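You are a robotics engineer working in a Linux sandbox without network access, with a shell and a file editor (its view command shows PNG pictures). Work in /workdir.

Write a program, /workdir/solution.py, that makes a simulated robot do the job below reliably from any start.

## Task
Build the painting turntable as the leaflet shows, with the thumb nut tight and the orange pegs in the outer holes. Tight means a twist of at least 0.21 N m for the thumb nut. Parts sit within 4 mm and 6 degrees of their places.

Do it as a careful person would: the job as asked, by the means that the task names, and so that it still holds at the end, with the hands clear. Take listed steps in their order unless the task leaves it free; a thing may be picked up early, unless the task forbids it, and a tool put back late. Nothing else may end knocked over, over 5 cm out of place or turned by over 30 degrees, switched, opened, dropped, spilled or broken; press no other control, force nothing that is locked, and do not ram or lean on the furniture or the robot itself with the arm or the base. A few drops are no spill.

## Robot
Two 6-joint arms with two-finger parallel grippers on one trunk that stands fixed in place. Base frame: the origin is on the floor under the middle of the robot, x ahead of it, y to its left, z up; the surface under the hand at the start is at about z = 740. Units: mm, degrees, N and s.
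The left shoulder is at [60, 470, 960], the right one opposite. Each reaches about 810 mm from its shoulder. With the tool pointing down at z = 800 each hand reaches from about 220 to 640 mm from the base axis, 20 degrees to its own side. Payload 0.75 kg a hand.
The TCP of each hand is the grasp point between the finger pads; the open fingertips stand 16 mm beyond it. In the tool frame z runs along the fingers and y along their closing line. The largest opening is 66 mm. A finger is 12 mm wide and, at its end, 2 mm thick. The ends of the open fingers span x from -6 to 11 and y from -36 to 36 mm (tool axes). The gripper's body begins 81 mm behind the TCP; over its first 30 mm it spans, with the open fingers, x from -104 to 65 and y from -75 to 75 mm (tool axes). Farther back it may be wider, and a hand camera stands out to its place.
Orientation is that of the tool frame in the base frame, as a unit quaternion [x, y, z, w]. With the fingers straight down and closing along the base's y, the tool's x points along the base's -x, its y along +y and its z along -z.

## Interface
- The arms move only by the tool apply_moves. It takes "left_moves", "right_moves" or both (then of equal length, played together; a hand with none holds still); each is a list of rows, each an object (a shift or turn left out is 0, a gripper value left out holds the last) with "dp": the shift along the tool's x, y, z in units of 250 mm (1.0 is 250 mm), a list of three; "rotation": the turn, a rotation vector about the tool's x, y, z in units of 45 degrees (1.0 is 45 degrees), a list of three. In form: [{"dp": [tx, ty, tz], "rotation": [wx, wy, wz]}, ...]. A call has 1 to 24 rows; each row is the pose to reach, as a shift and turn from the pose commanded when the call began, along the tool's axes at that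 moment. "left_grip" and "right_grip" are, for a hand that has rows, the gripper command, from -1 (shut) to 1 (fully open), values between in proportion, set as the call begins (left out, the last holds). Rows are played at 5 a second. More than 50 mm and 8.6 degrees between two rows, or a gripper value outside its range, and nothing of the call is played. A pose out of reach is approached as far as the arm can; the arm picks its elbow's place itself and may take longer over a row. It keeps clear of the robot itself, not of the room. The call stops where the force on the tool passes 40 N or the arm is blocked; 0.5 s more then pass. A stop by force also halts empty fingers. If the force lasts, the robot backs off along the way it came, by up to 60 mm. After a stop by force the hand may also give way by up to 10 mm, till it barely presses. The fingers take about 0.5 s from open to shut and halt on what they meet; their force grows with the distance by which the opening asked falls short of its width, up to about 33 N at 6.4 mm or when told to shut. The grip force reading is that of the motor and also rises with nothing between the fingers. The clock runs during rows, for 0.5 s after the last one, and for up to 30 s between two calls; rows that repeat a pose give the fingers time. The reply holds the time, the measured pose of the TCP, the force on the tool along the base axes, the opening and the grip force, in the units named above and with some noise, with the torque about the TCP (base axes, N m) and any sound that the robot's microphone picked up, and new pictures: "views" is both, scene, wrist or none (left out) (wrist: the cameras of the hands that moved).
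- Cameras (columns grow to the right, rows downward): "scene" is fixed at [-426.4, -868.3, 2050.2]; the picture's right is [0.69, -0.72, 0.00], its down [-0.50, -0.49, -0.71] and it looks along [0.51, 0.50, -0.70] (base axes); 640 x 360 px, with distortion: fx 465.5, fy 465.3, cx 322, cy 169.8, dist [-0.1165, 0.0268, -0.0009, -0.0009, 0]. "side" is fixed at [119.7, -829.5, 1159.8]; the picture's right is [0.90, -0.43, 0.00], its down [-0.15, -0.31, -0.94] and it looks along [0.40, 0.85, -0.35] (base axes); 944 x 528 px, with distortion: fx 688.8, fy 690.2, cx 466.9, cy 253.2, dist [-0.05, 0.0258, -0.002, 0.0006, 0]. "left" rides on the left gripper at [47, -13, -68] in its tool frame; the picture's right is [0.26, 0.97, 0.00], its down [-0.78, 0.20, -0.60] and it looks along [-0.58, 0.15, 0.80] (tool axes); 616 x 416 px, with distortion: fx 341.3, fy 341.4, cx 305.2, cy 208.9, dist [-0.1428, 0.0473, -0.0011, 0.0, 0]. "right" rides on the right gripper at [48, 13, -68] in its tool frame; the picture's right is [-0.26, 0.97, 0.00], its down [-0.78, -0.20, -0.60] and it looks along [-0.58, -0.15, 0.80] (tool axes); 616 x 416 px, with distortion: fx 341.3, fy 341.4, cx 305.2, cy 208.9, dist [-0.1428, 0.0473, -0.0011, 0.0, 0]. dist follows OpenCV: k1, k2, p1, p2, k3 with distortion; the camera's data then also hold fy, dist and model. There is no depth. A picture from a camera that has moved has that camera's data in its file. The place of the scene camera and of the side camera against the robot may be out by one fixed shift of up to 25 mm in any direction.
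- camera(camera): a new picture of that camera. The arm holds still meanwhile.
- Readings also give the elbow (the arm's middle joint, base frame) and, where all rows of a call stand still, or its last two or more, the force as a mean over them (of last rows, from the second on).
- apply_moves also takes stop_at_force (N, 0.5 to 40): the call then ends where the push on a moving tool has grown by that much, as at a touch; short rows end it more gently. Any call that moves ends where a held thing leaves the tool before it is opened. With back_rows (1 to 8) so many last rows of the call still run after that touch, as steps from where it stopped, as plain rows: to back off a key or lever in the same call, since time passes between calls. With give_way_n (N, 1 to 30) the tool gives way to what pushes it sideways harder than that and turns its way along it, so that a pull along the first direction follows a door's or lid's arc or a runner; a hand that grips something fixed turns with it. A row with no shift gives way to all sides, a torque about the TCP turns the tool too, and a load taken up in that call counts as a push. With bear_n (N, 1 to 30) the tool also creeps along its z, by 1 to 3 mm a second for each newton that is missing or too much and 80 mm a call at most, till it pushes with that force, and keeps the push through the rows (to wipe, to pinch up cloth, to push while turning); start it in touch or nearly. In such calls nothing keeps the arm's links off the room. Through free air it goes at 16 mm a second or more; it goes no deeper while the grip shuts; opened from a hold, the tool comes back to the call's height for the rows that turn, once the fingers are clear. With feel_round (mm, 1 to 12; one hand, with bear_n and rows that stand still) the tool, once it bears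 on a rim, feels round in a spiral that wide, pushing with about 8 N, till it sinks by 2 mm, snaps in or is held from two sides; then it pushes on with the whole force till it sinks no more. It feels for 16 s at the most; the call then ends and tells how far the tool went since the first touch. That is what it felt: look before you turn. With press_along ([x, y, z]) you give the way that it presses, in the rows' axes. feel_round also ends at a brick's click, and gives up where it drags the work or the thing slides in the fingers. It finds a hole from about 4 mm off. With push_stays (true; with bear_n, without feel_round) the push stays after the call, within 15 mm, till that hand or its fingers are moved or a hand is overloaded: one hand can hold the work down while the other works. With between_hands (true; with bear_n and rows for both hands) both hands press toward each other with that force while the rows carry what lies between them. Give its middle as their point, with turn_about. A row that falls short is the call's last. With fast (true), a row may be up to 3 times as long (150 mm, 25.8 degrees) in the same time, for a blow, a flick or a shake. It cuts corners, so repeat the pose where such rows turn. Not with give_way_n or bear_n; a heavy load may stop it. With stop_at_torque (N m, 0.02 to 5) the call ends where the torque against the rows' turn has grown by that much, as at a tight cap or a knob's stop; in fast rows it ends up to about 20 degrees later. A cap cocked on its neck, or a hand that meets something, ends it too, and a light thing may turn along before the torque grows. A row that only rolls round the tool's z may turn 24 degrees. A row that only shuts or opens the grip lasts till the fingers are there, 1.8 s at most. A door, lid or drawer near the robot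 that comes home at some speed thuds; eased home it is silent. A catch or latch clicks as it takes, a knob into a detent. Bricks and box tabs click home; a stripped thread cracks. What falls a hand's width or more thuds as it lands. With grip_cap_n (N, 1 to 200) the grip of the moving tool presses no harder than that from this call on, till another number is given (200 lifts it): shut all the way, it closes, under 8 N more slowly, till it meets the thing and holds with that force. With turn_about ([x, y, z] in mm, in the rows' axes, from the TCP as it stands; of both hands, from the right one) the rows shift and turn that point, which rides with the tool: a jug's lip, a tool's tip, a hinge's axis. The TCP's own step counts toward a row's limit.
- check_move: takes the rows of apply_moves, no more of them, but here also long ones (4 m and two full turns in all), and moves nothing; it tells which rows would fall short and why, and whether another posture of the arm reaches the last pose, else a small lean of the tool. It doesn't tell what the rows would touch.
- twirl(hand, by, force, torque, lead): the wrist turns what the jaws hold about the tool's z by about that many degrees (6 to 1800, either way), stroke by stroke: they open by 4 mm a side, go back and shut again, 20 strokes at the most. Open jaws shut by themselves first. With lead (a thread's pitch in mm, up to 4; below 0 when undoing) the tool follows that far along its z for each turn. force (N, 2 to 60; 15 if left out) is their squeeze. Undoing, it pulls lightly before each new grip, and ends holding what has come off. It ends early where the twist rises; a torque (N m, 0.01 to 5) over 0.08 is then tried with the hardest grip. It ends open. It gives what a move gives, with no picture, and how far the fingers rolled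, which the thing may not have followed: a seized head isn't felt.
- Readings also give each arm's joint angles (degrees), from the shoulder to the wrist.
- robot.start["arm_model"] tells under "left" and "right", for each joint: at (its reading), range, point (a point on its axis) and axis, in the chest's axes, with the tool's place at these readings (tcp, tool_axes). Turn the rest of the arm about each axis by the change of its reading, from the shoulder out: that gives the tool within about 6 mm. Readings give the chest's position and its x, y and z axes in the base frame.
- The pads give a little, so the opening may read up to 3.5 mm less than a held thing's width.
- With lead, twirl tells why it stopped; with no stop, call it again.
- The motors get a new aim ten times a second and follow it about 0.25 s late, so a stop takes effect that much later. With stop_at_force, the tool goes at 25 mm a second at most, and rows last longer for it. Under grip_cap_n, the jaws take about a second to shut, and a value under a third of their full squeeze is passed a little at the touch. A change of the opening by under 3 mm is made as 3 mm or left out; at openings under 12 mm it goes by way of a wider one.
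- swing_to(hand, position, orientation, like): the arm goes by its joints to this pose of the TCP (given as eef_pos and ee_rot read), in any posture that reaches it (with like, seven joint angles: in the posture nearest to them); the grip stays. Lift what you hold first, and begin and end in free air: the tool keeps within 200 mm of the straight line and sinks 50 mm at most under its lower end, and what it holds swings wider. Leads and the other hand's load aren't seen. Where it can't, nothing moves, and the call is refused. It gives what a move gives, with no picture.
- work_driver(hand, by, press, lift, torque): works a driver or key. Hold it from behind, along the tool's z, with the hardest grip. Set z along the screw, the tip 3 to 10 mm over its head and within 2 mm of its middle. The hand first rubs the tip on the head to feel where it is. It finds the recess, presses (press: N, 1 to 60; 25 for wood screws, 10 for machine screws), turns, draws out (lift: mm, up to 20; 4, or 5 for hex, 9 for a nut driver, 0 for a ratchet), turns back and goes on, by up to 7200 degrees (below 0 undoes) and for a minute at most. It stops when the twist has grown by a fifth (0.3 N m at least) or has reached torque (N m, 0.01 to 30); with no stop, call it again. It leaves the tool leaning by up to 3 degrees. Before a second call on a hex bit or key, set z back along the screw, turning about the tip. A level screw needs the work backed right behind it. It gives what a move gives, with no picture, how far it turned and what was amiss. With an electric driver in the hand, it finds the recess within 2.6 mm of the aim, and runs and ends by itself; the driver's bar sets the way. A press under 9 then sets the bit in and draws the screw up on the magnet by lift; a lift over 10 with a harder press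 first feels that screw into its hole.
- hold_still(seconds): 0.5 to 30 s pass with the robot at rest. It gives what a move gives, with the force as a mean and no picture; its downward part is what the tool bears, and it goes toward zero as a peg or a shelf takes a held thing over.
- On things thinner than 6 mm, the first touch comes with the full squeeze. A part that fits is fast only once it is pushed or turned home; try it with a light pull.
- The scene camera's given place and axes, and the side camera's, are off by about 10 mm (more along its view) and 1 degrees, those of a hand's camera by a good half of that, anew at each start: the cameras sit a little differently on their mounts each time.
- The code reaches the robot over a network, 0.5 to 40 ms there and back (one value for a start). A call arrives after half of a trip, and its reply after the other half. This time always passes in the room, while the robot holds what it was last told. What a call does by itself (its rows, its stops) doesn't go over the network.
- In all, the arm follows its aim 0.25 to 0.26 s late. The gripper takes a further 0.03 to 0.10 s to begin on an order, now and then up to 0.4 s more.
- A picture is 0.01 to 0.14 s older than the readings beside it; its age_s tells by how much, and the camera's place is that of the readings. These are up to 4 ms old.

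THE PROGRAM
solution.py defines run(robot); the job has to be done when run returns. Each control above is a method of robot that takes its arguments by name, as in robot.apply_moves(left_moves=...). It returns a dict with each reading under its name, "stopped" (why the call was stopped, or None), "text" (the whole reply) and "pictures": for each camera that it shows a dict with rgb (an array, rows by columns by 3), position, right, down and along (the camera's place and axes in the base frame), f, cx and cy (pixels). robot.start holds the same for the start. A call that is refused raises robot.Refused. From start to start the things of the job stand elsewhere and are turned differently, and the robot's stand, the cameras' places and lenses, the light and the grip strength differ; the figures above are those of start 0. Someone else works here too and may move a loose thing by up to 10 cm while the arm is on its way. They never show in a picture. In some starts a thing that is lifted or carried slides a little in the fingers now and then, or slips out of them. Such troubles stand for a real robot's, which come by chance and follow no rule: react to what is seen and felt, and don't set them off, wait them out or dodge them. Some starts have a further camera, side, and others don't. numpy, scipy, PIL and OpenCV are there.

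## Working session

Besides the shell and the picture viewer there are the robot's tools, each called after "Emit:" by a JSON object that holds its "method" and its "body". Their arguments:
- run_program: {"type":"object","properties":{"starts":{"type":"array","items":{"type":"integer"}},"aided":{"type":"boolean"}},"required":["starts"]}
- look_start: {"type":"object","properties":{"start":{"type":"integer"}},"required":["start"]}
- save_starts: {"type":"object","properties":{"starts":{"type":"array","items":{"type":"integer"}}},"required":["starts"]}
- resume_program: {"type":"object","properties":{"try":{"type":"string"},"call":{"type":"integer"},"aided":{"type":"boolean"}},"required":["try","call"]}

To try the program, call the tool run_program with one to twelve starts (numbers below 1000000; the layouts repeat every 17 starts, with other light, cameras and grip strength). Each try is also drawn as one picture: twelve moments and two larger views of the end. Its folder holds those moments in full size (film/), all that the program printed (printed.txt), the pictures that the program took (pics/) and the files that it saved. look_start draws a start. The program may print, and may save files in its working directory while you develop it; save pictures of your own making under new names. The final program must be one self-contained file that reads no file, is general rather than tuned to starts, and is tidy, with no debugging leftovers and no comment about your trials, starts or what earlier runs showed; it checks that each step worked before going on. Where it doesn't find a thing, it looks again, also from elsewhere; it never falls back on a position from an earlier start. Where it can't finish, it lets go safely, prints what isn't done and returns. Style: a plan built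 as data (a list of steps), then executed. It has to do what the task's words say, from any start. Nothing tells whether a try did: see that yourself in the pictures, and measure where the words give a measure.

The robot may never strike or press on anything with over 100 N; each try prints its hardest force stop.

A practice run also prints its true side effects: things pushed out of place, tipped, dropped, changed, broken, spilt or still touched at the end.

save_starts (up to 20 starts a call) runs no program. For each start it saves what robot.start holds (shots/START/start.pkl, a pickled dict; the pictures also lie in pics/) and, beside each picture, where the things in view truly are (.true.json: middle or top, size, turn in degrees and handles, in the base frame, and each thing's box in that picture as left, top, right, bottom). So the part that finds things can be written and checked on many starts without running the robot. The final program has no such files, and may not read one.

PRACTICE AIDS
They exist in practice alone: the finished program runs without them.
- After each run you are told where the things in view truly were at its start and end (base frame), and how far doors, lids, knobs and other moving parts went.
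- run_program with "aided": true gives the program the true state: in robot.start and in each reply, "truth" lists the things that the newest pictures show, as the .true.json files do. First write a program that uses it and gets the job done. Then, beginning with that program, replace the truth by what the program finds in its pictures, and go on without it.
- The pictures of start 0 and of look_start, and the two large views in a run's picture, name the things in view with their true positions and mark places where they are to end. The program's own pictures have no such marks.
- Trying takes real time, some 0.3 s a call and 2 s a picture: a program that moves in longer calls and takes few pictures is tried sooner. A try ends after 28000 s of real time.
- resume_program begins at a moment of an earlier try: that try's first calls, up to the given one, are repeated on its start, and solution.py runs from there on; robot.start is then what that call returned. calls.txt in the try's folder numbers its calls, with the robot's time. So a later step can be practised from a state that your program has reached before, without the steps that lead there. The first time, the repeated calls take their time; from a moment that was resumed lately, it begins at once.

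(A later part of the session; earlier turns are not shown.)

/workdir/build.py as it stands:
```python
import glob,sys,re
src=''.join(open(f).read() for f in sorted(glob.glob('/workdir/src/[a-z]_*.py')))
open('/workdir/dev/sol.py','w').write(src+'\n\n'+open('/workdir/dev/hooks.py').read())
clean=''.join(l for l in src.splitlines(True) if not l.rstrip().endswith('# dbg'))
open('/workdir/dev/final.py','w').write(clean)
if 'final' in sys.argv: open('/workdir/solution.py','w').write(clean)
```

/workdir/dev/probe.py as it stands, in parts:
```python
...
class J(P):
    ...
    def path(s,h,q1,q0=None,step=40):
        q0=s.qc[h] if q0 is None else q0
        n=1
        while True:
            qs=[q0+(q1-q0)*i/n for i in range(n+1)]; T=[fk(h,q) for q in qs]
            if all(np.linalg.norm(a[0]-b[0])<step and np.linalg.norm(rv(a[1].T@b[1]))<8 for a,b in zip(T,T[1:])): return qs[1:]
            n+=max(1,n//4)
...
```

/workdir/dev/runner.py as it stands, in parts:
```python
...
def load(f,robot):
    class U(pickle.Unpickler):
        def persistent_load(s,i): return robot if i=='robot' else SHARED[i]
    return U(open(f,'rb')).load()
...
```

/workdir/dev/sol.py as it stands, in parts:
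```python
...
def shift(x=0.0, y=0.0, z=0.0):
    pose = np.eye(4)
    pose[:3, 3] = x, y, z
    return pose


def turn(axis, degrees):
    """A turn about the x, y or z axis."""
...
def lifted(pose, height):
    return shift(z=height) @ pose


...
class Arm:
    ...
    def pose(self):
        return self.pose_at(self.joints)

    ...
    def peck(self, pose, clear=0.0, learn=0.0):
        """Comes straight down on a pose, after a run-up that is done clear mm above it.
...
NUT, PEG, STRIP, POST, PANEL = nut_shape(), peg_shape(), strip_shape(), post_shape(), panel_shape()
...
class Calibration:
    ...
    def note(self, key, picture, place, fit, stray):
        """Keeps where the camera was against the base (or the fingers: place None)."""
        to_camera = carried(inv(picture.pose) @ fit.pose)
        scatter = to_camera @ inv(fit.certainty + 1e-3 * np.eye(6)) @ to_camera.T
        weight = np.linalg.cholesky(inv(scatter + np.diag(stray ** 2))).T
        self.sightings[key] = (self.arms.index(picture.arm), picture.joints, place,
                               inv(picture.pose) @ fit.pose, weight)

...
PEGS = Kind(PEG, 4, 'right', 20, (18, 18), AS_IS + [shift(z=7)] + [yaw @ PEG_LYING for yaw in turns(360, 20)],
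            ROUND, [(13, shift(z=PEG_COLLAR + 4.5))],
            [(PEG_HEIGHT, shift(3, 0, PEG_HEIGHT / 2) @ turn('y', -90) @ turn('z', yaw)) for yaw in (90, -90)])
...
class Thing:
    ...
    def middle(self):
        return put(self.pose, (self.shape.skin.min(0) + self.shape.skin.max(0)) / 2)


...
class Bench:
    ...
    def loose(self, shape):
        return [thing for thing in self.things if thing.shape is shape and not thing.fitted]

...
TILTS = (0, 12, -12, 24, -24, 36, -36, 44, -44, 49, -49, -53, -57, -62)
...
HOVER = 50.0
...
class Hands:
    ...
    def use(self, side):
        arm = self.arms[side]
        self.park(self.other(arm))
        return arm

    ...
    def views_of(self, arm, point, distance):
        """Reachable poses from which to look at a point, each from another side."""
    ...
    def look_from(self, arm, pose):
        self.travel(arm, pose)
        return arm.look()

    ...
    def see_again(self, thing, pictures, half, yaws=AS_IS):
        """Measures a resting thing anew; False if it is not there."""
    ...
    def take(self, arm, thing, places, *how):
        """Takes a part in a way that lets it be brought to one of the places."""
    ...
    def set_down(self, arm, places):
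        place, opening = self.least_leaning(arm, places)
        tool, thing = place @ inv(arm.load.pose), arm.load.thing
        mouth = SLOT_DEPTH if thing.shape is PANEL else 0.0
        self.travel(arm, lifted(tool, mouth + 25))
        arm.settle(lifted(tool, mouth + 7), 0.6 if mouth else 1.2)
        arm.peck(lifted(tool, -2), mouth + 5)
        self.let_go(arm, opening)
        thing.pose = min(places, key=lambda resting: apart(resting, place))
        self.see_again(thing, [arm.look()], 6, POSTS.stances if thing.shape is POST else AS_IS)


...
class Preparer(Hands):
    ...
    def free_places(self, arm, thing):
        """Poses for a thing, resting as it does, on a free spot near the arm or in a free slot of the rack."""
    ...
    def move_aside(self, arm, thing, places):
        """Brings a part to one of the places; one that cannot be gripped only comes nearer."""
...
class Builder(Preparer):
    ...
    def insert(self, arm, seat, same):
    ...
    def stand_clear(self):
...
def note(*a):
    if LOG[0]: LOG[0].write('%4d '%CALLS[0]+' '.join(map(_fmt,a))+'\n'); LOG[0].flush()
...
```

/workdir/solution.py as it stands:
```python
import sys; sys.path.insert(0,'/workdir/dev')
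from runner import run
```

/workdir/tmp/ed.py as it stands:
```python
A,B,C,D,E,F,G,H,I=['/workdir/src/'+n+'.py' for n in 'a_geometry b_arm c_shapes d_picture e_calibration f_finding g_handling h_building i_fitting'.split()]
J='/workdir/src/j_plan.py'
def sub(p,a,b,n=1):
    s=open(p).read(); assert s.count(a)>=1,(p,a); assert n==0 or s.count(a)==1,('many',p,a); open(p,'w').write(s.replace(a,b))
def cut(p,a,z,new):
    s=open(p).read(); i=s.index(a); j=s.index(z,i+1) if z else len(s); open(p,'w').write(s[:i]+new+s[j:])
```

```bash
cd /workdir && ls runs/078_start179/state_[2-5]_* runs/078_start173/state_[2-5]_* runs/078_start180/state_[2-6]_*; cat > tmp/s_peg.py <<'E'
arm=b.use('right')
for k,roll in enumerate((22,52)):
    peg=sorted([t for t in b.bench.loose(PEG) if abs(t.pose[2,2])<0.5],key=lambda t:-t.middle[0])[0]
    places=b.free_places(arm,peg)
    b.take(arm,peg,places,(-49,),HOVER,PEGS.far_grips)
    P=shift(*PINCH); arm.load.pose=P@turn('y',roll)@inv(P)@arm.load.pose
    b.set_down(arm,places)
    note('RESULT',peg.pose,peg.middle)
    note('SEEN',b.see_again(peg,[b.look_from(arm,next(b.views_of(arm,peg.middle,190)))],10))
b.stand_clear()
E
S=$(ls runs/078_start179/state_2_*); echo "{\"tries\":5,\"state\":\"/workdir/$S\",\"script\":\"/workdir/tmp/s_peg.py\"}" > dev/cfg.json; cat dev/cfg.json
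```

```text
runs/078_start173/state_2_67.pkl
runs/078_start173/state_3_67.pkl
runs/078_start173/state_4_144.pkl
runs/078_start173/state_5_165.pkl
runs/078_start179/state_2_68.pkl
runs/078_start179/state_3_91.pkl
runs/078_start179/state_4_166.pkl
runs/078_start179/state_5_187.pkl
runs/078_start180/state_2_68.pkl
runs/078_start180/state_3_68.pkl
runs/078_start180/state_4_145.pkl
runs/078_start180/state_5_164.pkl
runs/078_start180/state_6_202.pkl
{"tries":5,"state":"/workdir/runs/078_start179/state_2_68.pkl","script":"/workdir/tmp/s_peg.py"}
```

Emit:
{"method": "resume_program", "body": {"try": "078_start179", "call": 68}}

```text
start 179: the program crashed; ended at 196 s after 18 calls; force stops 1, the hardest at 40 N; side effects: none; picture: runs/079_start179/film.png
truly, at the start (base frame, mm): ball bearing middle [311.0, -164.0, 744.0], turned 114.0 degrees; turntable hub middle [333.0, -82.0, 764.0], turned -73.0 degrees; cross arm middle [614.0, -211.0, 746.0], turned 34.0 degrees; cross arm middle [543.0, -306.0, 746.0], turned 4.0 degrees; canvas peg middle [381.0, -346.0, 756.0], turned -3.0 degrees; grooved post middle [422.0, 382.0, 788.0], turned -67.0 degrees; splash panel middle [468.0, 285.0, 788.0], turned 2.0 degrees; canvas peg middle [529.0, -364.0, 749.0], turned 6.0 degrees; grooved post middle [617.0, 316.0, 788.0], turned -111.0 degrees; splash panel middle [469.0, 249.0, 788.0], turned 2.0 degrees; canvas peg middle [637.0, -383.0, 749.0], turned 165.0 degrees; grooved post middle [700.0, 269.0, 788.0], turned -57.0 degrees; splash panel middle [471.0, 213.0, 788.0], turned 2.0 degrees; canvas peg middle [736.0, -231.0, 756.0], turned -67.0 degrees; grooved post middle [672.0, 425.0, 788.0], turned -93.0 degrees; splash panel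 middle [472.0, 177.0, 788.0], turned 2.0 degrees
truly, at the end (base frame, mm): ball bearing middle [311.0, -164.0, 744.0], turned 114.0 degrees; turntable hub middle [333.0, -82.0, 764.0], turned -73.0 degrees; cross arm middle [614.0, -211.0, 746.0], turned 34.0 degrees; cross arm middle [543.0, -306.0, 746.0], turned 4.0 degrees; canvas peg middle [381.0, -346.0, 756.0], turned -3.0 degrees; grooved post middle [422.0, 382.0, 788.0], turned -67.0 degrees; splash panel middle [468.0, 285.0, 788.0], turned 2.0 degrees; canvas peg middle [529.0, -364.0, 749.0], turned 6.0 degrees; grooved post middle [617.0, 316.0, 788.0], turned -111.0 degrees; splash panel middle [469.0, 249.0, 788.0], turned 2.0 degrees; canvas peg middle [421.0, -223.0, 749.0], turned 145.0 degrees; grooved post middle [700.0, 269.0, 788.0], turned -57.0 degrees; splash panel middle [471.0, 213.0, 788.0], turned 2.0 degrees; canvas peg middle [736.0, -231.0, 756.0], turned -67.0 degrees; grooved post middle [672.0, 425.0, 788.0], turned -93.0 degrees; splash panel middle [472.0, 177.0, 788.0], turned 2.0 degrees
Traceback (most recent call last):
  File "/workdir/dev/runner.py", line 43, in run
    exec(open(cfg['script']).read(),dict(vars(sol),b=b,robot=robot,save=save)); return
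    ~~~~^^^^^^^^^^^^^^^^^^^^^^^^^^^^^^^^^^^^^^^^^^^^^^^^^^^^^^^^^^^^^^^^^^^^^^
  File "<string>", line 7, in <module>
  File "/workdir/dev/sol.py", line 1642, in set_down
    self.let_go(arm, opening)
    ~~~~~~~~~~~^^^^^^^^^^^^^^
  File "/workdir/dev/sol.py", line 1605, in let_go
    arm.grip(opening)
    ~~~~~~~~^^^^^^^^^
  File "/workdir/dev/sol.py", line 319, in grip
    self.play([self.command] * 3, **{self.side + '_grip': float(np.clip(2 * width / WIDEST - 1, -1, 1))})
    ~~~~~~~~~^^^^^^^^^^^^^^^^^^^^^^^^^^^^^^^^^^^^^^^^^^^^^^^^^^^^^^^^^^^^^^^^^^^^^^^^^^^^^^^^^^^^^^^^^^^^
  File "/workdir/dev/sol.py", line 218, in play
    raise Trouble('the %s arm was stopped' % self.side)
sol.Trouble: the right arm was stopped
```

```bash
cd /workdir && cut -c1-200 runs/079_start179/log.txt | tail -n 26; sed -n 95,107p src/b_arm.py; ls runs/079_start179/pics | grep png
```

```text
  68   grasp peg (633.8 -398.6 751.3 y-91.7 l98.5) tool (634.4 -380.0 764.3 y-178.8 l159.2) cost 13.09 opening 45
  69   lookout 0 25 -0.33
  69   travel right 1 5.00 25.00
  70   lag right [ 4.4  0.5 10.4]
  71   see peg [(635.0 -398.7 750.5 y-92.0 l98.5) m0.68 s1.00 t0.76] moved [ 1.2 -0.1 -0.8]
  72       . r z779.1 e [ 0.8 -0.7  1.2] r [-0.2 -0.4 -0.1] dq [ 0.03 -0.14  0.14 -0.52 -0.21  0.5 ] tr [ 0.1  0.6  0.1  0.5  0.1 -0.4] F [0. 1. 2.]  
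  73       . r z779.1 e [0.3 0.1 0.5] r [0.1 0.3 0.1] dq [-0.06  0.13 -0.43  0.4   0.46 -0.5 ] tr [ 0.2  0.5  0.6  0.  -0.4  0.2] F [-0.  0.  2.]  
  74   see peg [(635.1 -399.0 750.3 y-92.0 l98.5) m0.67 s1.00 t0.81] moved [ 0.1 -0.3 -0.2]
  76       . r z763.3 e [-1.3 -0.5 -0.6] r [-0.1  0.2 -0. ] dq [-0.01 -0.05  0.18  0.02  0.09 -0.04] tr [ 0.1  0.6 -0.3  0.2 -0.3 -0. ] F [-5. -1.  2.] hold 
  77   shut 31.80 30.00 error [-1.32  0.38 -0.25 -0.06 -0.22  0.04]
  78       . r z770.5 e [-2.   0.2 -5.3] r [-0.2  0.9  0.3] dq [ 0.04  0.67 -0.38  0.26  0.5  -0.58] tr [ 0.1 -1.5  0.3  0.  -0.5  0.3] F [ 4.  1. -4.] hold 
  79       . r z786.5 e [-2.   0.  -6.5] r [-0.1  0.9  0.1] dq [ 0.01  0.78 -0.34  0.26  0.35 -0.38] tr [ 0.1 -1.6  0.2  0.  -0.3  0.1] F [ 1.  0. -3.]  
  80       . r z802.5 e [-0.4 -0.2 -4. ] r [-0.1  0.2 -0.1] dq [ 0.02  0.48 -0.13 -0.14 -0.05  0.23] tr [ 0.1 -1.6  0.1  0.3 -0.  -0.4] F [ 3. -0. -4.]  
  81   load peg [(636.5 -399.1 786.5 y-92.7 l98.1) m0.87 s0.73 t0.75] change [-0.77  0.36  0.03 -0.41 -0.03  0.54] or 0.84 [ -0.5   0.3   0.3  -0.3 -19.5   0.5] width 31.80
  81   set down, lean 0 hold [-2.1  0.3  0.6 -0.3 21.7  0.6]
  81   travel right 3 4.40 19.10
  82   lag right [ 1.1 -2.  -1.3]
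  83       . r z769.1 e [ 1.9 -3.3  1.4] r [-0.5 -0.5 -0.3] dq [-0.22  0.03  0.04 -0.55  0.55  0.36] tr [ 0.3  0.1 -0.   0.7 -0.8 -0.4] F [-2. -3.  3.]  
  84       . r z769.1 e [-0.  -0.4 -0.3] r [ 0.1 -0.  -0. ] dq [-0.05 -0.02  0.1  -0.05 -0.11  0.12] tr [ 0.4  0.2 -0.1  0.7 -0.7 -0.4] F [-3. -2.  3.]  
  85       . r z760.1 e [ 0.2 -0.2  0.7] r [-0.1  0.2 -0. ] dq [-0.07 -0.06 -0.13  0.26  0.17 -0.47] tr [ 0.4  0.2  0.1  0.4 -0.9  0.1] F [-4. -4.  4.] hold 
  86 !! stopped in row 1 (right hand): the force on the tool passed its limit at 40 N (the readings are from after the stop); the commanded pose is now the measured one
    def play(self, commands, **options):
        """Sends joint commands as rows of tool poses."""
        for first in range(0, len(commands), 24):
            part = commands[first:first + 24]
            back = inv(self.chain(self.command)[-1])
            steps = [step_of(back @ self.chain(joints)[-1]) for joints in part]
            rows = [{'dp': list(s[:3] / 250), 'rotation': list(s[3:] / 45)} for s in steps]
            self.read(self.robot.apply_moves(**{self.side + '_moves': rows}, **options))
            self.command = part[-1]
            if self.reply['stopped'] or any('out of reach' in key for key in self.reply):
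                self.command = self.joints - self.yielding(self.force)
                raise Trouble('the %s arm was stopped' % self.side)

090_right.png
094_right.png
098_right.png
106_right.png
```

```bash
cd /workdir && python3 - <<'E'
import sys; sys.path.insert(0,'tmp')
from ed import *
sub(G,'''        arm.peck(lifted(tool, -2), mouth + 5)
''','''        slope = abs(tool[2, 1])    # on a sloping line, one finger sinks as they open
        arm.peck(lifted(tool, slope * opening / 2 - 2), mouth + 5)
''')
E
python3 build.py; cat > tmp/s_peg.py <<'E'
arm=b.use('right')
for k,roll in enumerate((22,-22,0)):
    peg=sorted([t for t in b.bench.loose(PEG) if abs(t.pose[2,2])<0.5],key=lambda t:-t.middle[0])[0]
    places=b.free_places(arm,peg)
    b.take(arm,peg,places,(-49,) if k<2 else TILTS,HOVER,PEGS.far_grips)
    arm.load.pose=arm.load.pose@turn('z',roll)
    if k==1: arm.load.pose=arm.load.pose@turn('z',90)
    b.set_down(arm,places)
    note('RESULT',peg.pose,peg.middle)
    note('SEEN',b.see_again(peg,[b.look_from(arm,next(b.views_of(arm,peg.middle,190)))],10))
b.stand_clear()
E
```

```text
(no output)
```

Emit:
{"method": "resume_program", "body": {"try": "078_start179", "call": 68}}

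```text
start 179: the program ran to its end; ended at 333 s after 84 calls; force stops 0; side effects: none; picture: runs/080_start179/film.png
truly, at the start (base frame, mm): ball bearing middle [311.0, -164.0, 744.0], turned 114.0 degrees; turntable hub middle [333.0, -82.0, 764.0], turned -73.0 degrees; cross arm middle [614.0, -211.0, 746.0], turned 34.0 degrees; cross arm middle [543.0, -306.0, 746.0], turned 4.0 degrees; canvas peg middle [381.0, -346.0, 756.0], turned -3.0 degrees; grooved post middle [422.0, 382.0, 788.0], turned -67.0 degrees; splash panel middle [468.0, 285.0, 788.0], turned 2.0 degrees; canvas peg middle [529.0, -364.0, 749.0], turned 6.0 degrees; grooved post middle [617.0, 316.0, 788.0], turned -111.0 degrees; splash panel middle [469.0, 249.0, 788.0], turned 2.0 degrees; canvas peg middle [637.0, -383.0, 749.0], turned 165.0 degrees; grooved post middle [700.0, 269.0, 788.0], turned -57.0 degrees; splash panel middle [471.0, 213.0, 788.0], turned 2.0 degrees; canvas peg middle [736.0, -231.0, 756.0], turned -67.0 degrees; grooved post middle [672.0, 425.0, 788.0], turned -93.0 degrees; splash panel middle [472.0, 177.0, 788.0], turned 2.0 degrees
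truly, at the end (base frame, mm): ball bearing middle [311.0, -164.0, 744.0], turned 114.0 degrees; turntable hub middle [333.0, -82.0, 764.0], turned -73.0 degrees; cross arm middle [614.0, -211.0, 746.0], turned 34.0 degrees; cross arm middle [543.0, -306.0, 746.0], turned 4.0 degrees; canvas peg middle [381.0, -346.0, 756.0], turned -3.0 degrees; grooved post middle [422.0, 382.0, 788.0], turned -67.0 degrees; splash panel middle [468.0, 285.0, 788.0], turned 2.0 degrees; canvas peg middle [272.0, -276.0, 749.0], turned 150.0 degrees; grooved post middle [617.0, 316.0, 788.0], turned -111.0 degrees; splash panel middle [469.0, 249.0, 788.0], turned 2.0 degrees; canvas peg middle [423.0, -223.0, 749.0], turned -141.0 degrees; grooved post middle [700.0, 269.0, 788.0], turned -57.0 degrees; splash panel middle [471.0, 213.0, 788.0], turned 2.0 degrees; canvas peg middle [736.0, -231.0, 756.0], turned -67.0 degrees; grooved post middle [672.0, 425.0, 788.0], turned -93.0 degrees; splash panel middle [472.0, 177.0, 788.0], turned 2.0 degrees
```

```bash
cd /workdir && grep -E "grasp|set down|RESULT|SEEN|shut|!!|see peg" runs/080_start179/log.txt | cut -c1-150; cat > tmp/s_far.py <<'E'
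side,shape=('left',POST) if b.bench.loose(HUB)[0].middle[0]<700 else ('right',HUB)
arm=b.use(side)
thing=max(b.bench.loose(shape),key=lambda t:norm(t.middle-arm.shoulder))
b.move_aside(arm,thing,b.free_places(arm,thing))
note('RESULT',thing.pose)
b.stand_clear()
E
echo '{"tries":5,"state":"/workdir/runs/078_start173/state_2_67.pkl","script":"/workdir/tmp/s_far.py"}' > dev/cfg.json
```

```text
  68   grasp peg (633.8 -398.6 751.3 y-91.7 l98.5) tool (634.4 -380.0 764.3 y-178.8 l159.2) cost 13.09 opening 45
  71   see peg [(634.6 -398.8 750.5 y-92.1 l98.5) m0.70 s1.00 t0.81] moved [ 0.8 -0.2 -0.9]
  75   see peg [(634.1 -398.6 751.4 y-92.0 l98.5) m0.67 s1.00 t0.76] moved [-0.5  0.3  0.9]
  78   shut 31.80 30.00 error [-0.52  0.    0.27 -0.08 -0.11 -0.08]
  82   set down, lean 0 hold [-2.2  0.4  2.3 -0.7 21.8  0.7]
  91   see peg [(414.6 -235.6 749.4 y-121.5 l98.5) m0.55 s1.00 t0.71] moved [ 2.7  3.5 -1.9]
  91 RESULT (414.6 -235.6 749.4 y-121.5 l98.5) [ 423.11 -221.72  746.94]
  93   see peg [(412.3 -233.1 748.8 y-118.6 l98.5) m0.74 s1.00 t0.77] moved [-2.3  2.5 -0.5]
  93 SEEN True
  93   grasp peg (526.2 -380.7 751.3 y-89.3 l98.5) tool (521.8 -362.2 763.8 y0.1 l170.6) cost 12.07 opening 55
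  97   see peg [(525.9 -380.8 751.4 y-89.8 l98.5) m0.70 s1.00 t0.78] moved [-0.3 -0.1  0. ]
 101   see peg [(525.9 -380.7 751.3 y-89.8 l98.5) m0.72 s1.00 t0.76] moved [ 0.   0.1 -0. ]
 104   shut 31.80 29.90 error [-0.41 -0.02  1.06 -0.2   0.1  -0.  ]
 108   set down, lean 0 hold [  1.9  -0.2   0.4  -0.1 -67.9  -0.9]
 108   set down, lean 5 hold [  1.9  -0.2   0.4  -0.1 -67.9  -0.9]
 108   set down, lean 10 hold [  1.9  -0.2   0.4  -0.1 -67.9  -0.9]
 108   set down, lean 20 hold [  1.9  -0.2   0.4  -0.1 -67.9  -0.9]
 119   see peg [(290.4 -289.8 751.3 y-33.4 l98.5) m0.18 s1.00 t0.67] moved [ 8.8 -3.3  0. ]
 119 RESULT (281.5 -286.5 751.3 y-45.0 l98.5) [ 270.   -275.    748.87]
 121   see peg [(279.2 -295.5 751.2 y-39.1 l98.5) m0.22 s1.00 t0.49] moved [-2.3 -8.9 -0.1]
 121 SEEN False
 121   grasp peg (412.3 -233.1 748.8 y-118.6 l98.5) tool (426.6 -220.4 757.8 y149.1 l162.8) cost 3.08 opening 55
 124   see peg [(412.5 -234.3 748.4 y-118.5 l98.5) m0.72 s1.00 t0.54] moved [ 0.2 -1.2 -0.5]
 127   see peg [(412.6 -234.4 748.1 y-118.7 l98.5) m0.76 s1.00 t0.69] moved [ 0.1 -0.1 -0.3]
 130   shut 31.80 30.10 error [ 0.75 -0.66  3.68  0.22  0.19  0.25]
 134   set down, lean 0 hold [ 0.6  0.3  1.4 -0.   0.3  0.1]
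 143   see peg [(431.2 -235.4 751.0 y-45.2 l98.5) m0.70 s1.00 t0.70] moved [-0.4  1.2 -0.3]
 143 RESULT (431.2 -235.4 751.0 y-45.2 l98.5) [ 419.66 -223.78  748.57]
 145   see peg [(431.2 -235.4 750.5 y-44.9 l98.5) m0.76 s1.00 t0.63] moved [-0.  -0.  -0.5]
 145 SEEN True
```

Emit:
{"method": "resume_program", "body": {"try": "078_start173", "call": 67}}

```text
start 173: the program ran to its end; ended at 238 s after 32 calls; force stops 0; side effects: none; picture: runs/081_start173/film.png
truly, at the start (base frame, mm): ball bearing middle [384.0, -469.0, 744.0], turned 37.0 degrees; turntable hub middle [537.0, -248.0, 764.0], turned -6.0 degrees; cross arm middle [554.0, -316.0, 746.0], turned -2.0 degrees; cross arm middle [610.0, -369.0, 746.0], turned -2.0 degrees; canvas peg middle [425.0, -310.0, 756.0], turned 44.0 degrees; grooved post middle [368.0, 333.0, 788.0], turned -104.0 degrees; splash panel middle [507.0, 270.0, 788.0], turned 15.0 degrees; canvas peg middle [548.0, -425.0, 763.0], turned -90.0 degrees; grooved post middle [584.0, 369.0, 788.0], turned -82.0 degrees; splash panel middle [517.0, 235.0, 788.0], turned 15.0 degrees; canvas peg middle [593.0, -426.0, 763.0], turned -90.0 degrees; grooved post middle [721.0, 258.0, 788.0], turned -94.0 degrees; splash panel middle [526.0, 201.0, 788.0], turned 15.0 degrees; canvas peg middle [558.0, -186.0, 756.0], turned 151.0 degrees; grooved post middle [785.0, 309.0, 788.0], turned -77.0 degrees; splash panel middle [536.0, 166.0, 788.0], turned 15.0 degrees
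truly, at the end (base frame, mm): ball bearing middle [384.0, -469.0, 744.0], turned 37.0 degrees; turntable hub middle [537.0, -248.0, 764.0], turned -6.0 degrees; cross arm middle [554.0, -316.0, 746.0], turned -2.0 degrees; cross arm middle [610.0, -369.0, 746.0], turned -2.0 degrees; canvas peg middle [425.0, -310.0, 756.0], turned 44.0 degrees; grooved post middle [368.0, 333.0, 788.0], turned -104.0 degrees; splash panel middle [507.0, 270.0, 788.0], turned 15.0 degrees; canvas peg middle [548.0, -425.0, 763.0], turned -90.0 degrees; grooved post middle [584.0, 369.0, 788.0], turned -82.0 degrees; splash panel middle [517.0, 235.0, 788.0], turned 15.0 degrees; canvas peg middle [593.0, -426.0, 763.0], turned -90.0 degrees; grooved post middle [721.0, 258.0, 788.0], turned -94.0 degrees; splash panel middle [526.0, 201.0, 788.0], turned 15.0 degrees; canvas peg middle [558.0, -186.0, 756.0], turned 151.0 degrees; grooved post middle [317.0, 225.0, 788.0], turned 31.0 degrees; splash panel middle [536.0, 166.0, 788.0], turned 15.0 degrees
```

```bash
cd /workdir && grep -E "grasp|set down|RESULT|lookout|shut|!!|see " runs/081_start173/log.txt | cut -c1-150; echo '{"tries":5,"state":"/workdir/runs/078_start180/state_2_68.pkl","script":"/workdir/tmp/s_far.py"}' > dev/cfg.json
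```

```text
  68   grasp post (789.8 299.2 740.0 y11.7 l0.0) tool (781.5 304.7 835.7 y146.7 l118.0) cost 14.64 opening 50
  69   lookout 15 70 -0.59
  71   see post [(791.7 298.1 739.3 y11.9 l0.0) m0.98 s0.74 t1.00] moved [ 1.9 -1.1 -0.7]
  74   see post [(790.1 298.6 740.0 y13.1 l0.0) m0.83 s0.73 t0.98] moved [-1.7  0.5  0.7]
  77   shut 27.10 32.90 error [ 0.25 -0.7   0.57  0.02 -0.   -0.05]
  81   set down, lean 0 hold [-0.2  0.2  1.3  0.9 -1.4  0. ]
  92   see post [(319.9 223.5 739.7 y119.6 l0.0) m0.99 s0.47 t1.00] moved [-0.1 -1.5 -0.3]
  92 RESULT (319.9 223.5 739.7 y119.6 l0.0)
```

Emit:
{"method": "resume_program", "body": {"try": "078_start180", "call": 68}}

```text
start 180: the program ran to its end; ended at 228 s after 32 calls; force stops 0; side effects: none; picture: runs/082_start180/film.png
truly, at the start (base frame, mm): 
truly, at the end (base frame, mm):
```

```bash
cd /workdir && grep -E "grasp|set down|RESULT|lookout|shut|!!|see " runs/082_start180/log.txt | cut -c1-150
```

```text
  68   grasp hub (779.0 -294.7 740.0 y47.0 l0.0) tool (770.9 -297.1 792.1 y-163.0 l127.0) cost 15.13 opening 30
  69   lookout 15 25 -0.44
  71   see hub [(781.0 -293.9 740.0 y46.4 l0.0) m0.72 s0.97 t0.08] moved [ 2.   0.8 -0. ]
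  76   see hub [(780.7 -294.0 740.4 y46.3 l0.0) m0.60 s0.97 t0.07] moved [-0.3 -0.2  0.4]
  79   shut 6.70 33.00 error [-0.37 -0.06  0.43  0.11  0.04 -0.09]
  83   set down, lean 0 hold [-0.4 -0.   0.4 -0.   0.   0. ]
  93   see hub [(345.1 -199.2 739.3 y-28.9 l0.0) m0.75 s0.39 t0.97] moved [ 0.1  0.8 -0.7]
  93 RESULT (345.1 -199.2 739.3 y-28.9 l0.0)
```

```bash
cd /workdir && echo '{"tries":5}' > dev/cfg.json && python3 build.py final && rm -rf tmp/src_v14 && cp -r src tmp/src_v14 && cp solution.py tmp/solution_v14.py && python3 -c "import solution; print(solution.run)" && grep -c -i -E "dbg|snap\(|pickle|open\(|imwrite|sys\.path" solution.py; grep -n -E "(^|[^.f ] *| )note\(" solution.py | grep -v "self.note\|def note"; diff tmp/solution_v13.py solution.py; python3 -m pyflakes solution.py 2>/dev/null | head
```

```text
<function run at 0x7fb90f47d6c0>
0
1424,1427c1424,1431
<     def lookout(self, arm, tool, clear):
<         """A pose a little back from a grasp, with a good view of it."""
<         pose = lifted(tool, clear + 5) @ shift(z=-25)
<         return pose if arm.at_ease(pose) and self.room(arm, pose) > 10 else lifted(tool, HOVER)
---
>     def lookout(self, arm, tool, clear, point):
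>         """A pose a little back from a grasp, lowered and tipped as far as is needed to have a point in view."""
>         for tip, (height, back) in itertools.product((0, 15, -15), ((clear + 5, 25), (10, 70))):
>             pose = lifted(tool, height) @ turn('y', tip) @ shift(z=-back)
>             _, down, along = put(inv(pose @ arm.mount), point)
>             if abs(down) < 0.6 * along and arm.at_ease(pose) and self.room(arm, pose) > 10:
>                 return pose
>         return lifted(tool, HOVER)
1504c1508,1509
<         if fit.sure(0.15):
---
>         there = fit.sure(0.1) or fit.good(0.5, 0.5, 0.0)
>         if there:
1506c1511
<         return fit.sure(0.15)
---
>         return there
1524c1529
<             pictures = [self.look_from(arm, self.lookout(arm, grasp.tool, clear))]
---
>             pictures = [self.look_from(arm, self.lookout(arm, grasp.tool, clear, thing.middle))]
1593a1599,1616
>     def least_leaning(self, arm, places):
>         """The best of the places, with the load swung in the line of the grip only as far as the hand needs.
> 
>         If there is none for the hold that was measured, the planned hold counts.
>         """
>         load = arm.load
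> 
>         def swung(place, angle):
>             pinch, skin = inv(load.pose) @ shift(*PINCH), load.thing.shape.skin
>             pose = place @ pinch @ turn('y', angle) @ inv(pinch)
>             return lifted(pose, put(place, skin)[:, 2].min() - put(pose, skin)[:, 2].min())
> 
>         for hold, lean in itertools.product((load.pose, load.meant), (0, 5, 10, 20, 35)):
>             load.pose = hold
>             with suppress(Trouble):
>                 return self.best_place(arm, [swung(place, angle) for place in places for angle in {lean, -lean}])
>         raise Trouble('the %s cannot be set down' % load.thing.shape.name)
> 
1595c1618
<         place, opening = self.best_place(arm, places)
---
>         place, opening = self.least_leaning(arm, places)
1600c1623,1624
<         arm.peck(lifted(tool, -2), mouth + 5)
---
>         slope = abs(tool[2, 1])    # on a sloping line, one finger sinks as they open
>         arm.peck(lifted(tool, slope * opening / 2 - 2), mouth + 5)
1602c1626
<         thing.pose = place
---
>         thing.pose = min(places, key=lambda resting: apart(resting, place))
```

Emit:
{"method": "run_program", "body": {"starts": [184,185,186,187,188,189,190,191,192,193,194,195]}}

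```text
start 184: the program ran to its end; ended at 2399 s after 1297 calls; force stops 0; side effects: none; picture: runs/083_start184/film.png
truly, at the start (base frame, mm): 
truly, at the end (base frame, mm): ball bearing middle [334.0, 50.0, 772.0], turned 41.0 degrees; turntable hub middle [334.0, 49.0, 801.0], turned -89.0 degrees; cross arm middle [334.0, 48.0, 809.0], turned 92.0 degrees; cross arm middle [334.0, 48.0, 809.0], turned 1.0 degrees; canvas peg middle [331.0, 120.0, 820.0], turned -23.0 degrees; grooved post middle [436.0, -49.0, 800.0], turned -89.0 degrees; splash panel middle [337.0, -51.0, 808.0], turned 1.0 degrees; canvas peg middle [337.0, -24.0, 820.0], turned -56.0 degrees; grooved post middle [236.0, -53.0, 800.0], turned -179.0 degrees; splash panel middle [434.0, 52.0, 808.0], turned -89.0 degrees; canvas peg middle [262.0, 47.0, 820.0], turned -43.0 degrees; grooved post middle [432.0, 151.0, 800.0], turned -179.0 degrees; splash panel middle [234.0, 46.0, 808.0], turned -89.0 degrees; canvas peg middle [406.0, 50.0, 820.0], turned -110.0 degrees; grooved post middle [232.0, 147.0, 800.0], turned -89.0 degrees; splash panel middle [333.0, 149.0, 808.0], turned 1.0 degrees
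The turntable is built.

start 185: the program ran to its end; ended at 2576 s after 1433 calls; force stops 0; side effects: none; picture: runs/083_start185/film.png
truly, at the start (base frame, mm): 
truly, at the end (base frame, mm): ball bearing middle [334.0, 48.0, 772.0], turned -23.0 degrees; turntable hub middle [333.0, 48.0, 801.0], turned -94.0 degrees; cross arm middle [334.0, 47.0, 809.0], turned 87.0 degrees; cross arm middle [334.0, 47.0, 809.0], turned -4.0 degrees; canvas peg middle [338.0, 119.0, 820.0], turned 86.0 degrees; grooved post middle [428.0, -57.0, 800.0], turned 87.0 degrees; splash panel middle [329.0, -52.0, 808.0], turned 177.0 degrees; canvas peg middle [330.0, -25.0, 820.0], turned -59.0 degrees; grooved post middle [228.0, -46.0, 800.0], turned -93.0 degrees; splash panel middle [434.0, 42.0, 808.0], turned -93.0 degrees; canvas peg middle [262.0, 53.0, 820.0], turned -41.0 degrees; grooved post middle [440.0, 142.0, 800.0], turned 177.0 degrees; splash panel middle [235.0, 53.0, 808.0], turned -93.0 degrees; canvas peg middle [406.0, 42.0, 820.0], turned 16.0 degrees; grooved post middle [240.0, 154.0, 800.0], turned -2.0 degrees; splash panel middle [341.0, 148.0, 808.0], turned -3.0 degrees
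Trouble in the step "fit the hub": the right arm was stopped
Trouble in the step "fit peg 1": the peg was not where it had been
Trouble in the step "fit peg 1": the right arm was stopped
The turntable is built.

start 186: the program ran to its end; ended at 2484 s after 1347 calls; force stops 0; side effects: none; picture: runs/083_start186/film.png
truly, at the start (base frame, mm): 
truly, at the end (base frame, mm): ball bearing middle [336.0, 48.0, 772.0], turned 125.0 degrees; turntable hub middle [336.0, 47.0, 801.0], turned -95.0 degrees; cross arm middle [336.0, 46.0, 809.0], turned 87.0 degrees; cross arm middle [336.0, 46.0, 809.0], turned -5.0 degrees; canvas peg middle [332.0, -26.0, 820.0], turned -176.0 degrees; grooved post middle [427.0, -61.0, 800.0], turned -5.0 degrees; splash panel middle [328.0, -52.0, 808.0], turned -5.0 degrees; canvas peg middle [341.0, 118.0, 820.0], turned 48.0 degrees; grooved post middle [444.0, 138.0, 800.0], turned 175.0 degrees; splash panel middle [436.0, 37.0, 808.0], turned -95.0 degrees; canvas peg middle [264.0, 53.0, 820.0], turned -20.0 degrees; grooved post middle [228.0, -44.0, 800.0], turned -5.0 degrees; splash panel middle [237.0, 55.0, 808.0], turned -95.0 degrees; canvas peg middle [408.0, 41.0, 820.0], turned 146.0 degrees; grooved post middle [245.0, 155.0, 800.0], turned 176.0 degrees; splash panel middle [344.0, 147.0, 808.0], turned -5.0 degrees
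The turntable is built.

start 187: the program ran to its end; ended at 2390 s after 1299 calls; force stops 0; side effects: none; picture: runs/083_start187/film.png
truly, at the start (base frame, mm): 
truly, at the end (base frame, mm): ball bearing middle [332.0, 49.0, 772.0], turned 165.0 degrees; turntable hub middle [332.0, 48.0, 801.0], turned 87.0 degrees; cross arm middle [332.0, 48.0, 809.0], turned 88.0 degrees; cross arm middle [331.0, 48.0, 809.0], turned -3.0 degrees; canvas peg middle [334.0, 120.0, 820.0], turned -35.0 degrees; grooved post middle [428.0, -55.0, 800.0], turned -92.0 degrees; splash panel middle [232.0, 51.0, 808.0], turned -92.0 degrees; canvas peg middle [329.0, -24.0, 820.0], turned -14.0 degrees; grooved post middle [228.0, -48.0, 800.0], turned -92.0 degrees; splash panel middle [329.0, -52.0, 808.0], turned 178.0 degrees; canvas peg middle [260.0, 51.0, 820.0], turned 63.0 degrees; grooved post middle [435.0, 145.0, 800.0], turned -92.0 degrees; splash panel middle [432.0, 44.0, 808.0], turned -92.0 degrees; canvas peg middle [403.0, 45.0, 820.0], turned 171.0 degrees; grooved post middle [235.0, 152.0, 800.0], turned 178.0 degrees; splash panel middle [336.0, 148.0, 808.0], turned -2.0 degrees
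Trouble in the step "fit the lower cross arm": the cross arm was not where it had been
The turntable is built.

start 188: the program ran to its end; ended at 2213 s after 1225 calls; force stops 0; side effects: none; picture: runs/083_start188/film.png
truly, at the start (base frame, mm): 
truly, at the end (base frame, mm): ball bearing middle [337.0, 48.0, 772.0], turned 80.0 degrees; turntable hub middle [337.0, 48.0, 801.0], turned -94.0 degrees; cross arm middle [337.0, 47.0, 809.0], turned 87.0 degrees; cross arm middle [336.0, 47.0, 809.0], turned -4.0 degrees; canvas peg middle [333.0, -25.0, 820.0], turned 175.0 degrees; grooved post middle [428.0, -60.0, 800.0], turned -95.0 degrees; splash panel middle [437.0, 38.0, 808.0], turned -95.0 degrees; canvas peg middle [340.0, 119.0, 820.0], turned -119.0 degrees; grooved post middle [228.0, -43.0, 800.0], turned -95.0 degrees; splash panel middle [329.0, -53.0, 808.0], turned -5.0 degrees; canvas peg middle [265.0, 53.0, 820.0], turned -177.0 degrees; grooved post middle [245.0, 156.0, 800.0], turned -95.0 degrees; splash panel middle [237.0, 55.0, 808.0], turned -95.0 degrees; canvas peg middle [409.0, 42.0, 820.0], turned -54.0 degrees; grooved post middle [445.0, 139.0, 800.0], turned 175.0 degrees; splash panel middle [346.0, 147.0, 808.0], turned -5.0 degrees
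The turntable is built.

start 189: the program ran to its end; ended at 2390 s after 1322 calls; force stops 0; side effects: none; picture: runs/083_start189/film.png
truly, at the start (base frame, mm): 
truly, at the end (base frame, mm): turntable hub middle [325.0, 48.0, 801.0], turned 174.0 degrees; cross arm middle [325.0, 47.0, 809.0], turned -95.0 degrees; cross arm middle [325.0, 47.0, 809.0], turned -6.0 degrees; canvas peg middle [331.0, 118.0, 820.0], turned 19.0 degrees; grooved post middle [415.0, -62.0, 800.0], turned 83.0 degrees; splash panel middle [316.0, -51.0, 808.0], turned 174.0 degrees; canvas peg middle [319.0, -25.0, 820.0], turned -42.0 degrees; grooved post middle [436.0, 137.0, 800.0], turned -96.0 degrees; splash panel middle [426.0, 37.0, 808.0], turned -96.0 degrees; canvas peg middle [253.0, 55.0, 820.0], turned -30.0 degrees; grooved post middle [216.0, -41.0, 800.0], turned -96.0 degrees; splash panel middle [227.0, 58.0, 808.0], turned -96.0 degrees; canvas peg middle [397.0, 40.0, 820.0], turned 91.0 degrees; grooved post middle [237.0, 158.0, 800.0], turned -95.0 degrees; splash panel middle [337.0, 147.0, 808.0], turned -6.0 degrees; thumb nut middle [325.0, 48.0, 823.0], turned 145.0 degrees
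Trouble in the step "fit the upper cross arm": the right arm was stopped
The turntable is built.

start 190: the program ran to its end; ended at 2438 s after 1318 calls; force stops 0; side effects: none; picture: runs/083_start190/film.png
truly, at the start (base frame, mm): ball bearing middle [384.0, -469.0, 744.0], turned 37.0 degrees; turntable hub middle [537.0, -248.0, 764.0], turned -6.0 degrees; cross arm middle [554.0, -316.0, 746.0], turned -2.0 degrees; cross arm middle [610.0, -369.0, 746.0], turned -2.0 degrees; canvas peg middle [425.0, -310.0, 756.0], turned 44.0 degrees; grooved post middle [368.0, 333.0, 788.0], turned -104.0 degrees; splash panel middle [507.0, 270.0, 788.0], turned 15.0 degrees; canvas peg middle [548.0, -425.0, 763.0], turned -90.0 degrees; grooved post middle [584.0, 369.0, 788.0], turned -82.0 degrees; splash panel middle [517.0, 235.0, 788.0], turned 15.0 degrees; canvas peg middle [593.0, -426.0, 763.0], turned -90.0 degrees; grooved post middle [721.0, 258.0, 788.0], turned -94.0 degrees; splash panel middle [526.0, 201.0, 788.0], turned 15.0 degrees; canvas peg middle [558.0, -186.0, 756.0], turned 151.0 degrees; grooved post middle [785.0, 309.0, 788.0], turned -77.0 degrees; splash panel middle [536.0, 166.0, 788.0], turned 15.0 degrees
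truly, at the end (base frame, mm): ball bearing middle [334.0, 11.0, 772.0], turned 179.0 degrees; turntable hub middle [334.0, 10.0, 801.0], turned -4.0 degrees; cross arm middle [334.0, 9.0, 809.0], turned 88.0 degrees; cross arm middle [334.0, 10.0, 809.0], turned -3.0 degrees; canvas peg middle [338.0, 81.0, 820.0], turned -86.0 degrees; grooved post middle [431.0, -93.0, 800.0], turned -92.0 degrees; splash panel middle [331.0, -89.0, 808.0], turned -2.0 degrees; canvas peg middle [331.0, -63.0, 820.0], turned -67.0 degrees; grooved post middle [231.0, -86.0, 800.0], turned 178.0 degrees; splash panel middle [435.0, 6.0, 808.0], turned -92.0 degrees; canvas peg middle [263.0, 14.0, 820.0], turned -38.0 degrees; grooved post middle [438.0, 107.0, 800.0], turned 178.0 degrees; splash panel middle [235.0, 13.0, 808.0], turned -92.0 degrees; canvas peg middle [406.0, 6.0, 820.0], turned 162.0 degrees; grooved post middle [238.0, 114.0, 800.0], turned -92.0 degrees; splash panel middle [339.0, 109.0, 808.0], turned -2.0 degrees
Trouble in the step "fit post 4": a place is out of the reach of the left arm
The turntable is built.

start 191: the program ran to its end; ended at 2461 s after 1361 calls; force stops 0; side effects: none; picture: runs/083_start191/film.png
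truly, at the start (base frame, mm): ball bearing middle [288.0, -122.0, 744.0], turned 82.0 degrees; turntable hub middle [613.0, -492.0, 764.0], turned -126.0 degrees; cross arm middle [485.0, -211.0, 746.0], turned 2.0 degrees; cross arm middle [571.0, -277.0, 746.0], turned -10.0 degrees; canvas peg middle [431.0, -376.0, 756.0], turned -69.0 degrees; grooved post middle [473.0, 398.0, 788.0], turned -79.0 degrees; splash panel middle [490.0, 286.0, 788.0], turned 0.0 degrees; canvas peg middle [571.0, -336.0, 749.0], turned -170.0 degrees; grooved post middle [447.0, 337.0, 788.0], turned -90.0 degrees; splash panel middle [490.0, 250.0, 788.0], turned 0.0 degrees; canvas peg middle [700.0, -221.0, 756.0], turned -45.0 degrees; grooved post middle [701.0, 337.0, 788.0], turned -69.0 degrees; splash panel middle [491.0, 214.0, 788.0], turned 0.0 degrees; canvas peg middle [755.0, -328.0, 756.0], turned 135.0 degrees; grooved post middle [545.0, 433.0, 788.0], turned -126.0 degrees; splash panel middle [491.0, 178.0, 788.0], turned 0.0 degrees
truly, at the end (base frame, mm): ball bearing middle [330.0, 34.0, 772.0], turned -158.0 degrees; turntable hub middle [329.0, 34.0, 801.0], turned 0.0 degrees; cross arm middle [329.0, 33.0, 809.0], turned -89.0 degrees; cross arm middle [329.0, 33.0, 809.0], turned 0.0 degrees; canvas peg middle [328.0, 105.0, 820.0], turned 156.0 degrees; grooved post middle [228.0, -64.0, 800.0], turned 89.0 degrees; splash panel middle [329.0, -66.0, 808.0], turned 179.0 degrees; canvas peg middle [331.0, -38.0, 820.0], turned -176.0 degrees; grooved post middle [428.0, -68.0, 800.0], turned 89.0 degrees; splash panel middle [430.0, 31.0, 808.0], turned 89.0 degrees; canvas peg middle [257.0, 34.0, 820.0], turned -53.0 degrees; grooved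 post middle [232.0, 136.0, 800.0], turned -91.0 degrees; splash panel middle [230.0, 35.0, 808.0], turned -91.0 degrees; canvas peg middle [401.0, 33.0, 820.0], turned -112.0 degrees; grooved post middle [432.0, 132.0, 800.0], turned 179.0 degrees; splash panel middle [333.0, 134.0, 808.0], turned -1.0 degrees
Trouble in the step "fit the lower cross arm": the cross arm was not where it had been
Trouble in the step "fit the upper cross arm": the right arm was stopped
The turntable is built.

start 192: the program ran to its end; ended at 2405 s after 1348 calls; force stops 0; side effects: none; picture: runs/083_start192/film.png
truly, at the start (base frame, mm): ball bearing middle [398.0, 79.0, 744.0], turned 139.0 degrees; turntable hub middle [290.0, -99.0, 764.0], turned -37.0 degrees; cross arm middle [452.0, -211.0, 746.0], turned -19.0 degrees; cross arm middle [681.0, -298.0, 746.0], turned -15.0 degrees; canvas peg middle [411.0, -319.0, 756.0], turned 104.0 degrees; grooved post middle [458.0, 406.0, 788.0], turned -81.0 degrees; splash panel middle [472.0, 308.0, 788.0], turned 11.0 degrees; canvas peg middle [418.0, -372.0, 756.0], turned -11.0 degrees; grooved post middle [624.0, 318.0, 788.0], turned -72.0 degrees; splash panel middle [478.0, 273.0, 788.0], turned 11.0 degrees; canvas peg middle [549.0, -140.0, 756.0], turned -7.0 degrees; grooved post middle [659.0, 256.0, 788.0], turned -86.0 degrees; splash panel middle [485.0, 237.0, 788.0], turned 11.0 degrees; canvas peg middle [637.0, -160.0, 756.0], turned -155.0 degrees; grooved post middle [654.0, 419.0, 788.0], turned -106.0 degrees; splash panel middle [492.0, 202.0, 788.0], turned 11.0 degrees
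truly, at the end (base frame, mm): ball bearing middle [334.0, 48.0, 772.0], turned -63.0 degrees; turntable hub middle [335.0, 47.0, 801.0], turned 172.0 degrees; cross arm middle [335.0, 47.0, 809.0], turned 83.0 degrees; cross arm middle [335.0, 47.0, 809.0], turned -8.0 degrees; canvas peg middle [327.0, -25.0, 820.0], turned 117.0 degrees; grooved post middle [419.0, -66.0, 800.0], turned 82.0 degrees; splash panel middle [321.0, -52.0, 808.0], turned 172.0 degrees; canvas peg middle [343.0, 118.0, 820.0], turned -92.0 degrees; grooved post middle [221.0, -37.0, 800.0], turned 81.0 degrees; splash panel middle [434.0, 32.0, 808.0], turned 82.0 degrees; canvas peg middle [263.0, 57.0, 820.0], turned 15.0 degrees; grooved post middle [250.0, 161.0, 800.0], turned 82.0 degrees; splash panel middle [236.0, 62.0, 808.0], turned -98.0 degrees; canvas peg middle [406.0, 37.0, 820.0], turned -149.0 degrees; grooved post middle [448.0, 132.0, 800.0], turned 172.0 degrees; splash panel middle [350.0, 147.0, 808.0], turned -8.0 degrees
The turntable is built.

start 193: the program ran to its end; ended at 2297 s after 1252 calls; force stops 0; side effects: none; picture: runs/083_start193/film.png
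truly, at the start (base frame, mm): 
truly, at the end (base frame, mm): ball bearing middle [331.0, 47.0, 772.0], turned 163.0 degrees; turntable hub middle [331.0, 47.0, 801.0], turned 0.0 degrees; cross arm middle [331.0, 46.0, 809.0], turned -89.0 degrees; cross arm middle [331.0, 46.0, 809.0], turned 0.0 degrees; canvas peg middle [333.0, -26.0, 820.0], turned 5.0 degrees; grooved post middle [430.0, 147.0, 800.0], turned -90.0 degrees; splash panel middle [332.0, -53.0, 808.0], turned 1.0 degrees; canvas peg middle [330.0, 118.0, 820.0], turned -114.0 degrees; grooved post middle [431.0, -53.0, 800.0], turned -90.0 degrees; splash panel middle [431.0, 46.0, 808.0], turned -90.0 degrees; canvas peg middle [403.0, 46.0, 820.0], turned -24.0 degrees; grooved post middle [231.0, -54.0, 800.0], turned 180.0 degrees; splash panel middle [232.0, 45.0, 808.0], turned -90.0 degrees; canvas peg middle [259.0, 46.0, 820.0], turned -129.0 degrees; grooved post middle [230.0, 147.0, 800.0], turned 90.0 degrees; splash panel middle [331.0, 146.0, 808.0], turned -180.0 degrees
The turntable is built.

start 194: the program ran to its end; ended at 2540 s after 1368 calls; force stops 0; side effects: none; picture: runs/083_start194/film.png
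truly, at the start (base frame, mm): 
truly, at the end (base frame, mm): ball bearing middle [331.0, 36.0, 772.0], turned 8.0 degrees; turntable hub middle [331.0, 36.0, 801.0], turned -94.0 degrees; cross arm middle [331.0, 36.0, 809.0], turned -93.0 degrees; cross arm middle [331.0, 36.0, 809.0], turned -4.0 degrees; canvas peg middle [335.0, 107.0, 820.0], turned 119.0 degrees; grooved post middle [438.0, 129.0, 800.0], turned 176.0 degrees; splash panel middle [325.0, -64.0, 808.0], turned 176.0 degrees; canvas peg middle [328.0, -36.0, 820.0], turned -47.0 degrees; grooved post middle [424.0, -71.0, 800.0], turned -4.0 degrees; splash panel middle [431.0, 29.0, 808.0], turned 86.0 degrees; canvas peg middle [403.0, 30.0, 820.0], turned 42.0 degrees; grooved post middle [224.0, -57.0, 800.0], turned 86.0 degrees; splash panel middle [232.0, 42.0, 808.0], turned -94.0 degrees; canvas peg middle [260.0, 41.0, 820.0], turned -48.0 degrees; grooved post middle [239.0, 143.0, 800.0], turned -4.0 degrees; splash panel middle [340.0, 136.0, 808.0], turned 176.0 degrees
Trouble in the step "start the thumb nut": the thumb nut was not where it had been
Trouble in the step "fit post 4": the post was not where it had been
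Trouble in the step "fit post 4": a place is out of the reach of the left arm
The turntable is built.

start 195: the program ran to its end; ended at 2425 s after 1319 calls; force stops 0; side effects: none; picture: runs/083_start195/film.png
truly, at the start (base frame, mm): 
truly, at the end (base frame, mm): ball bearing middle [332.0, 42.0, 772.0], turned 36.0 degrees; turntable hub middle [331.0, 41.0, 801.0], turned 175.0 degrees; cross arm middle [331.0, 41.0, 809.0], turned -94.0 degrees; cross arm middle [331.0, 41.0, 809.0], turned -5.0 degrees; canvas peg middle [336.0, 112.0, 820.0], turned -162.0 degrees; grooved post middle [422.0, -67.0, 800.0], turned 85.0 degrees; splash panel middle [324.0, -59.0, 808.0], turned 175.0 degrees; canvas peg middle [260.0, 47.0, 820.0], turned 95.0 degrees; grooved post middle [223.0, -49.0, 800.0], turned 175.0 degrees; splash panel middle [432.0, 31.0, 808.0], turned 85.0 degrees; canvas peg middle [327.0, -31.0, 820.0], turned -34.0 degrees; grooved post middle [440.0, 132.0, 800.0], turned 85.0 degrees; splash panel middle [233.0, 49.0, 808.0], turned -95.0 degrees; canvas peg middle [403.0, 34.0, 820.0], turned -10.0 degrees; grooved post middle [241.0, 150.0, 800.0], turned -95.0 degrees; splash panel middle [342.0, 141.0, 808.0], turned -5.0 degrees
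Trouble in the step "fit peg 1": the peg was not where it had been
The turntable is built.
```

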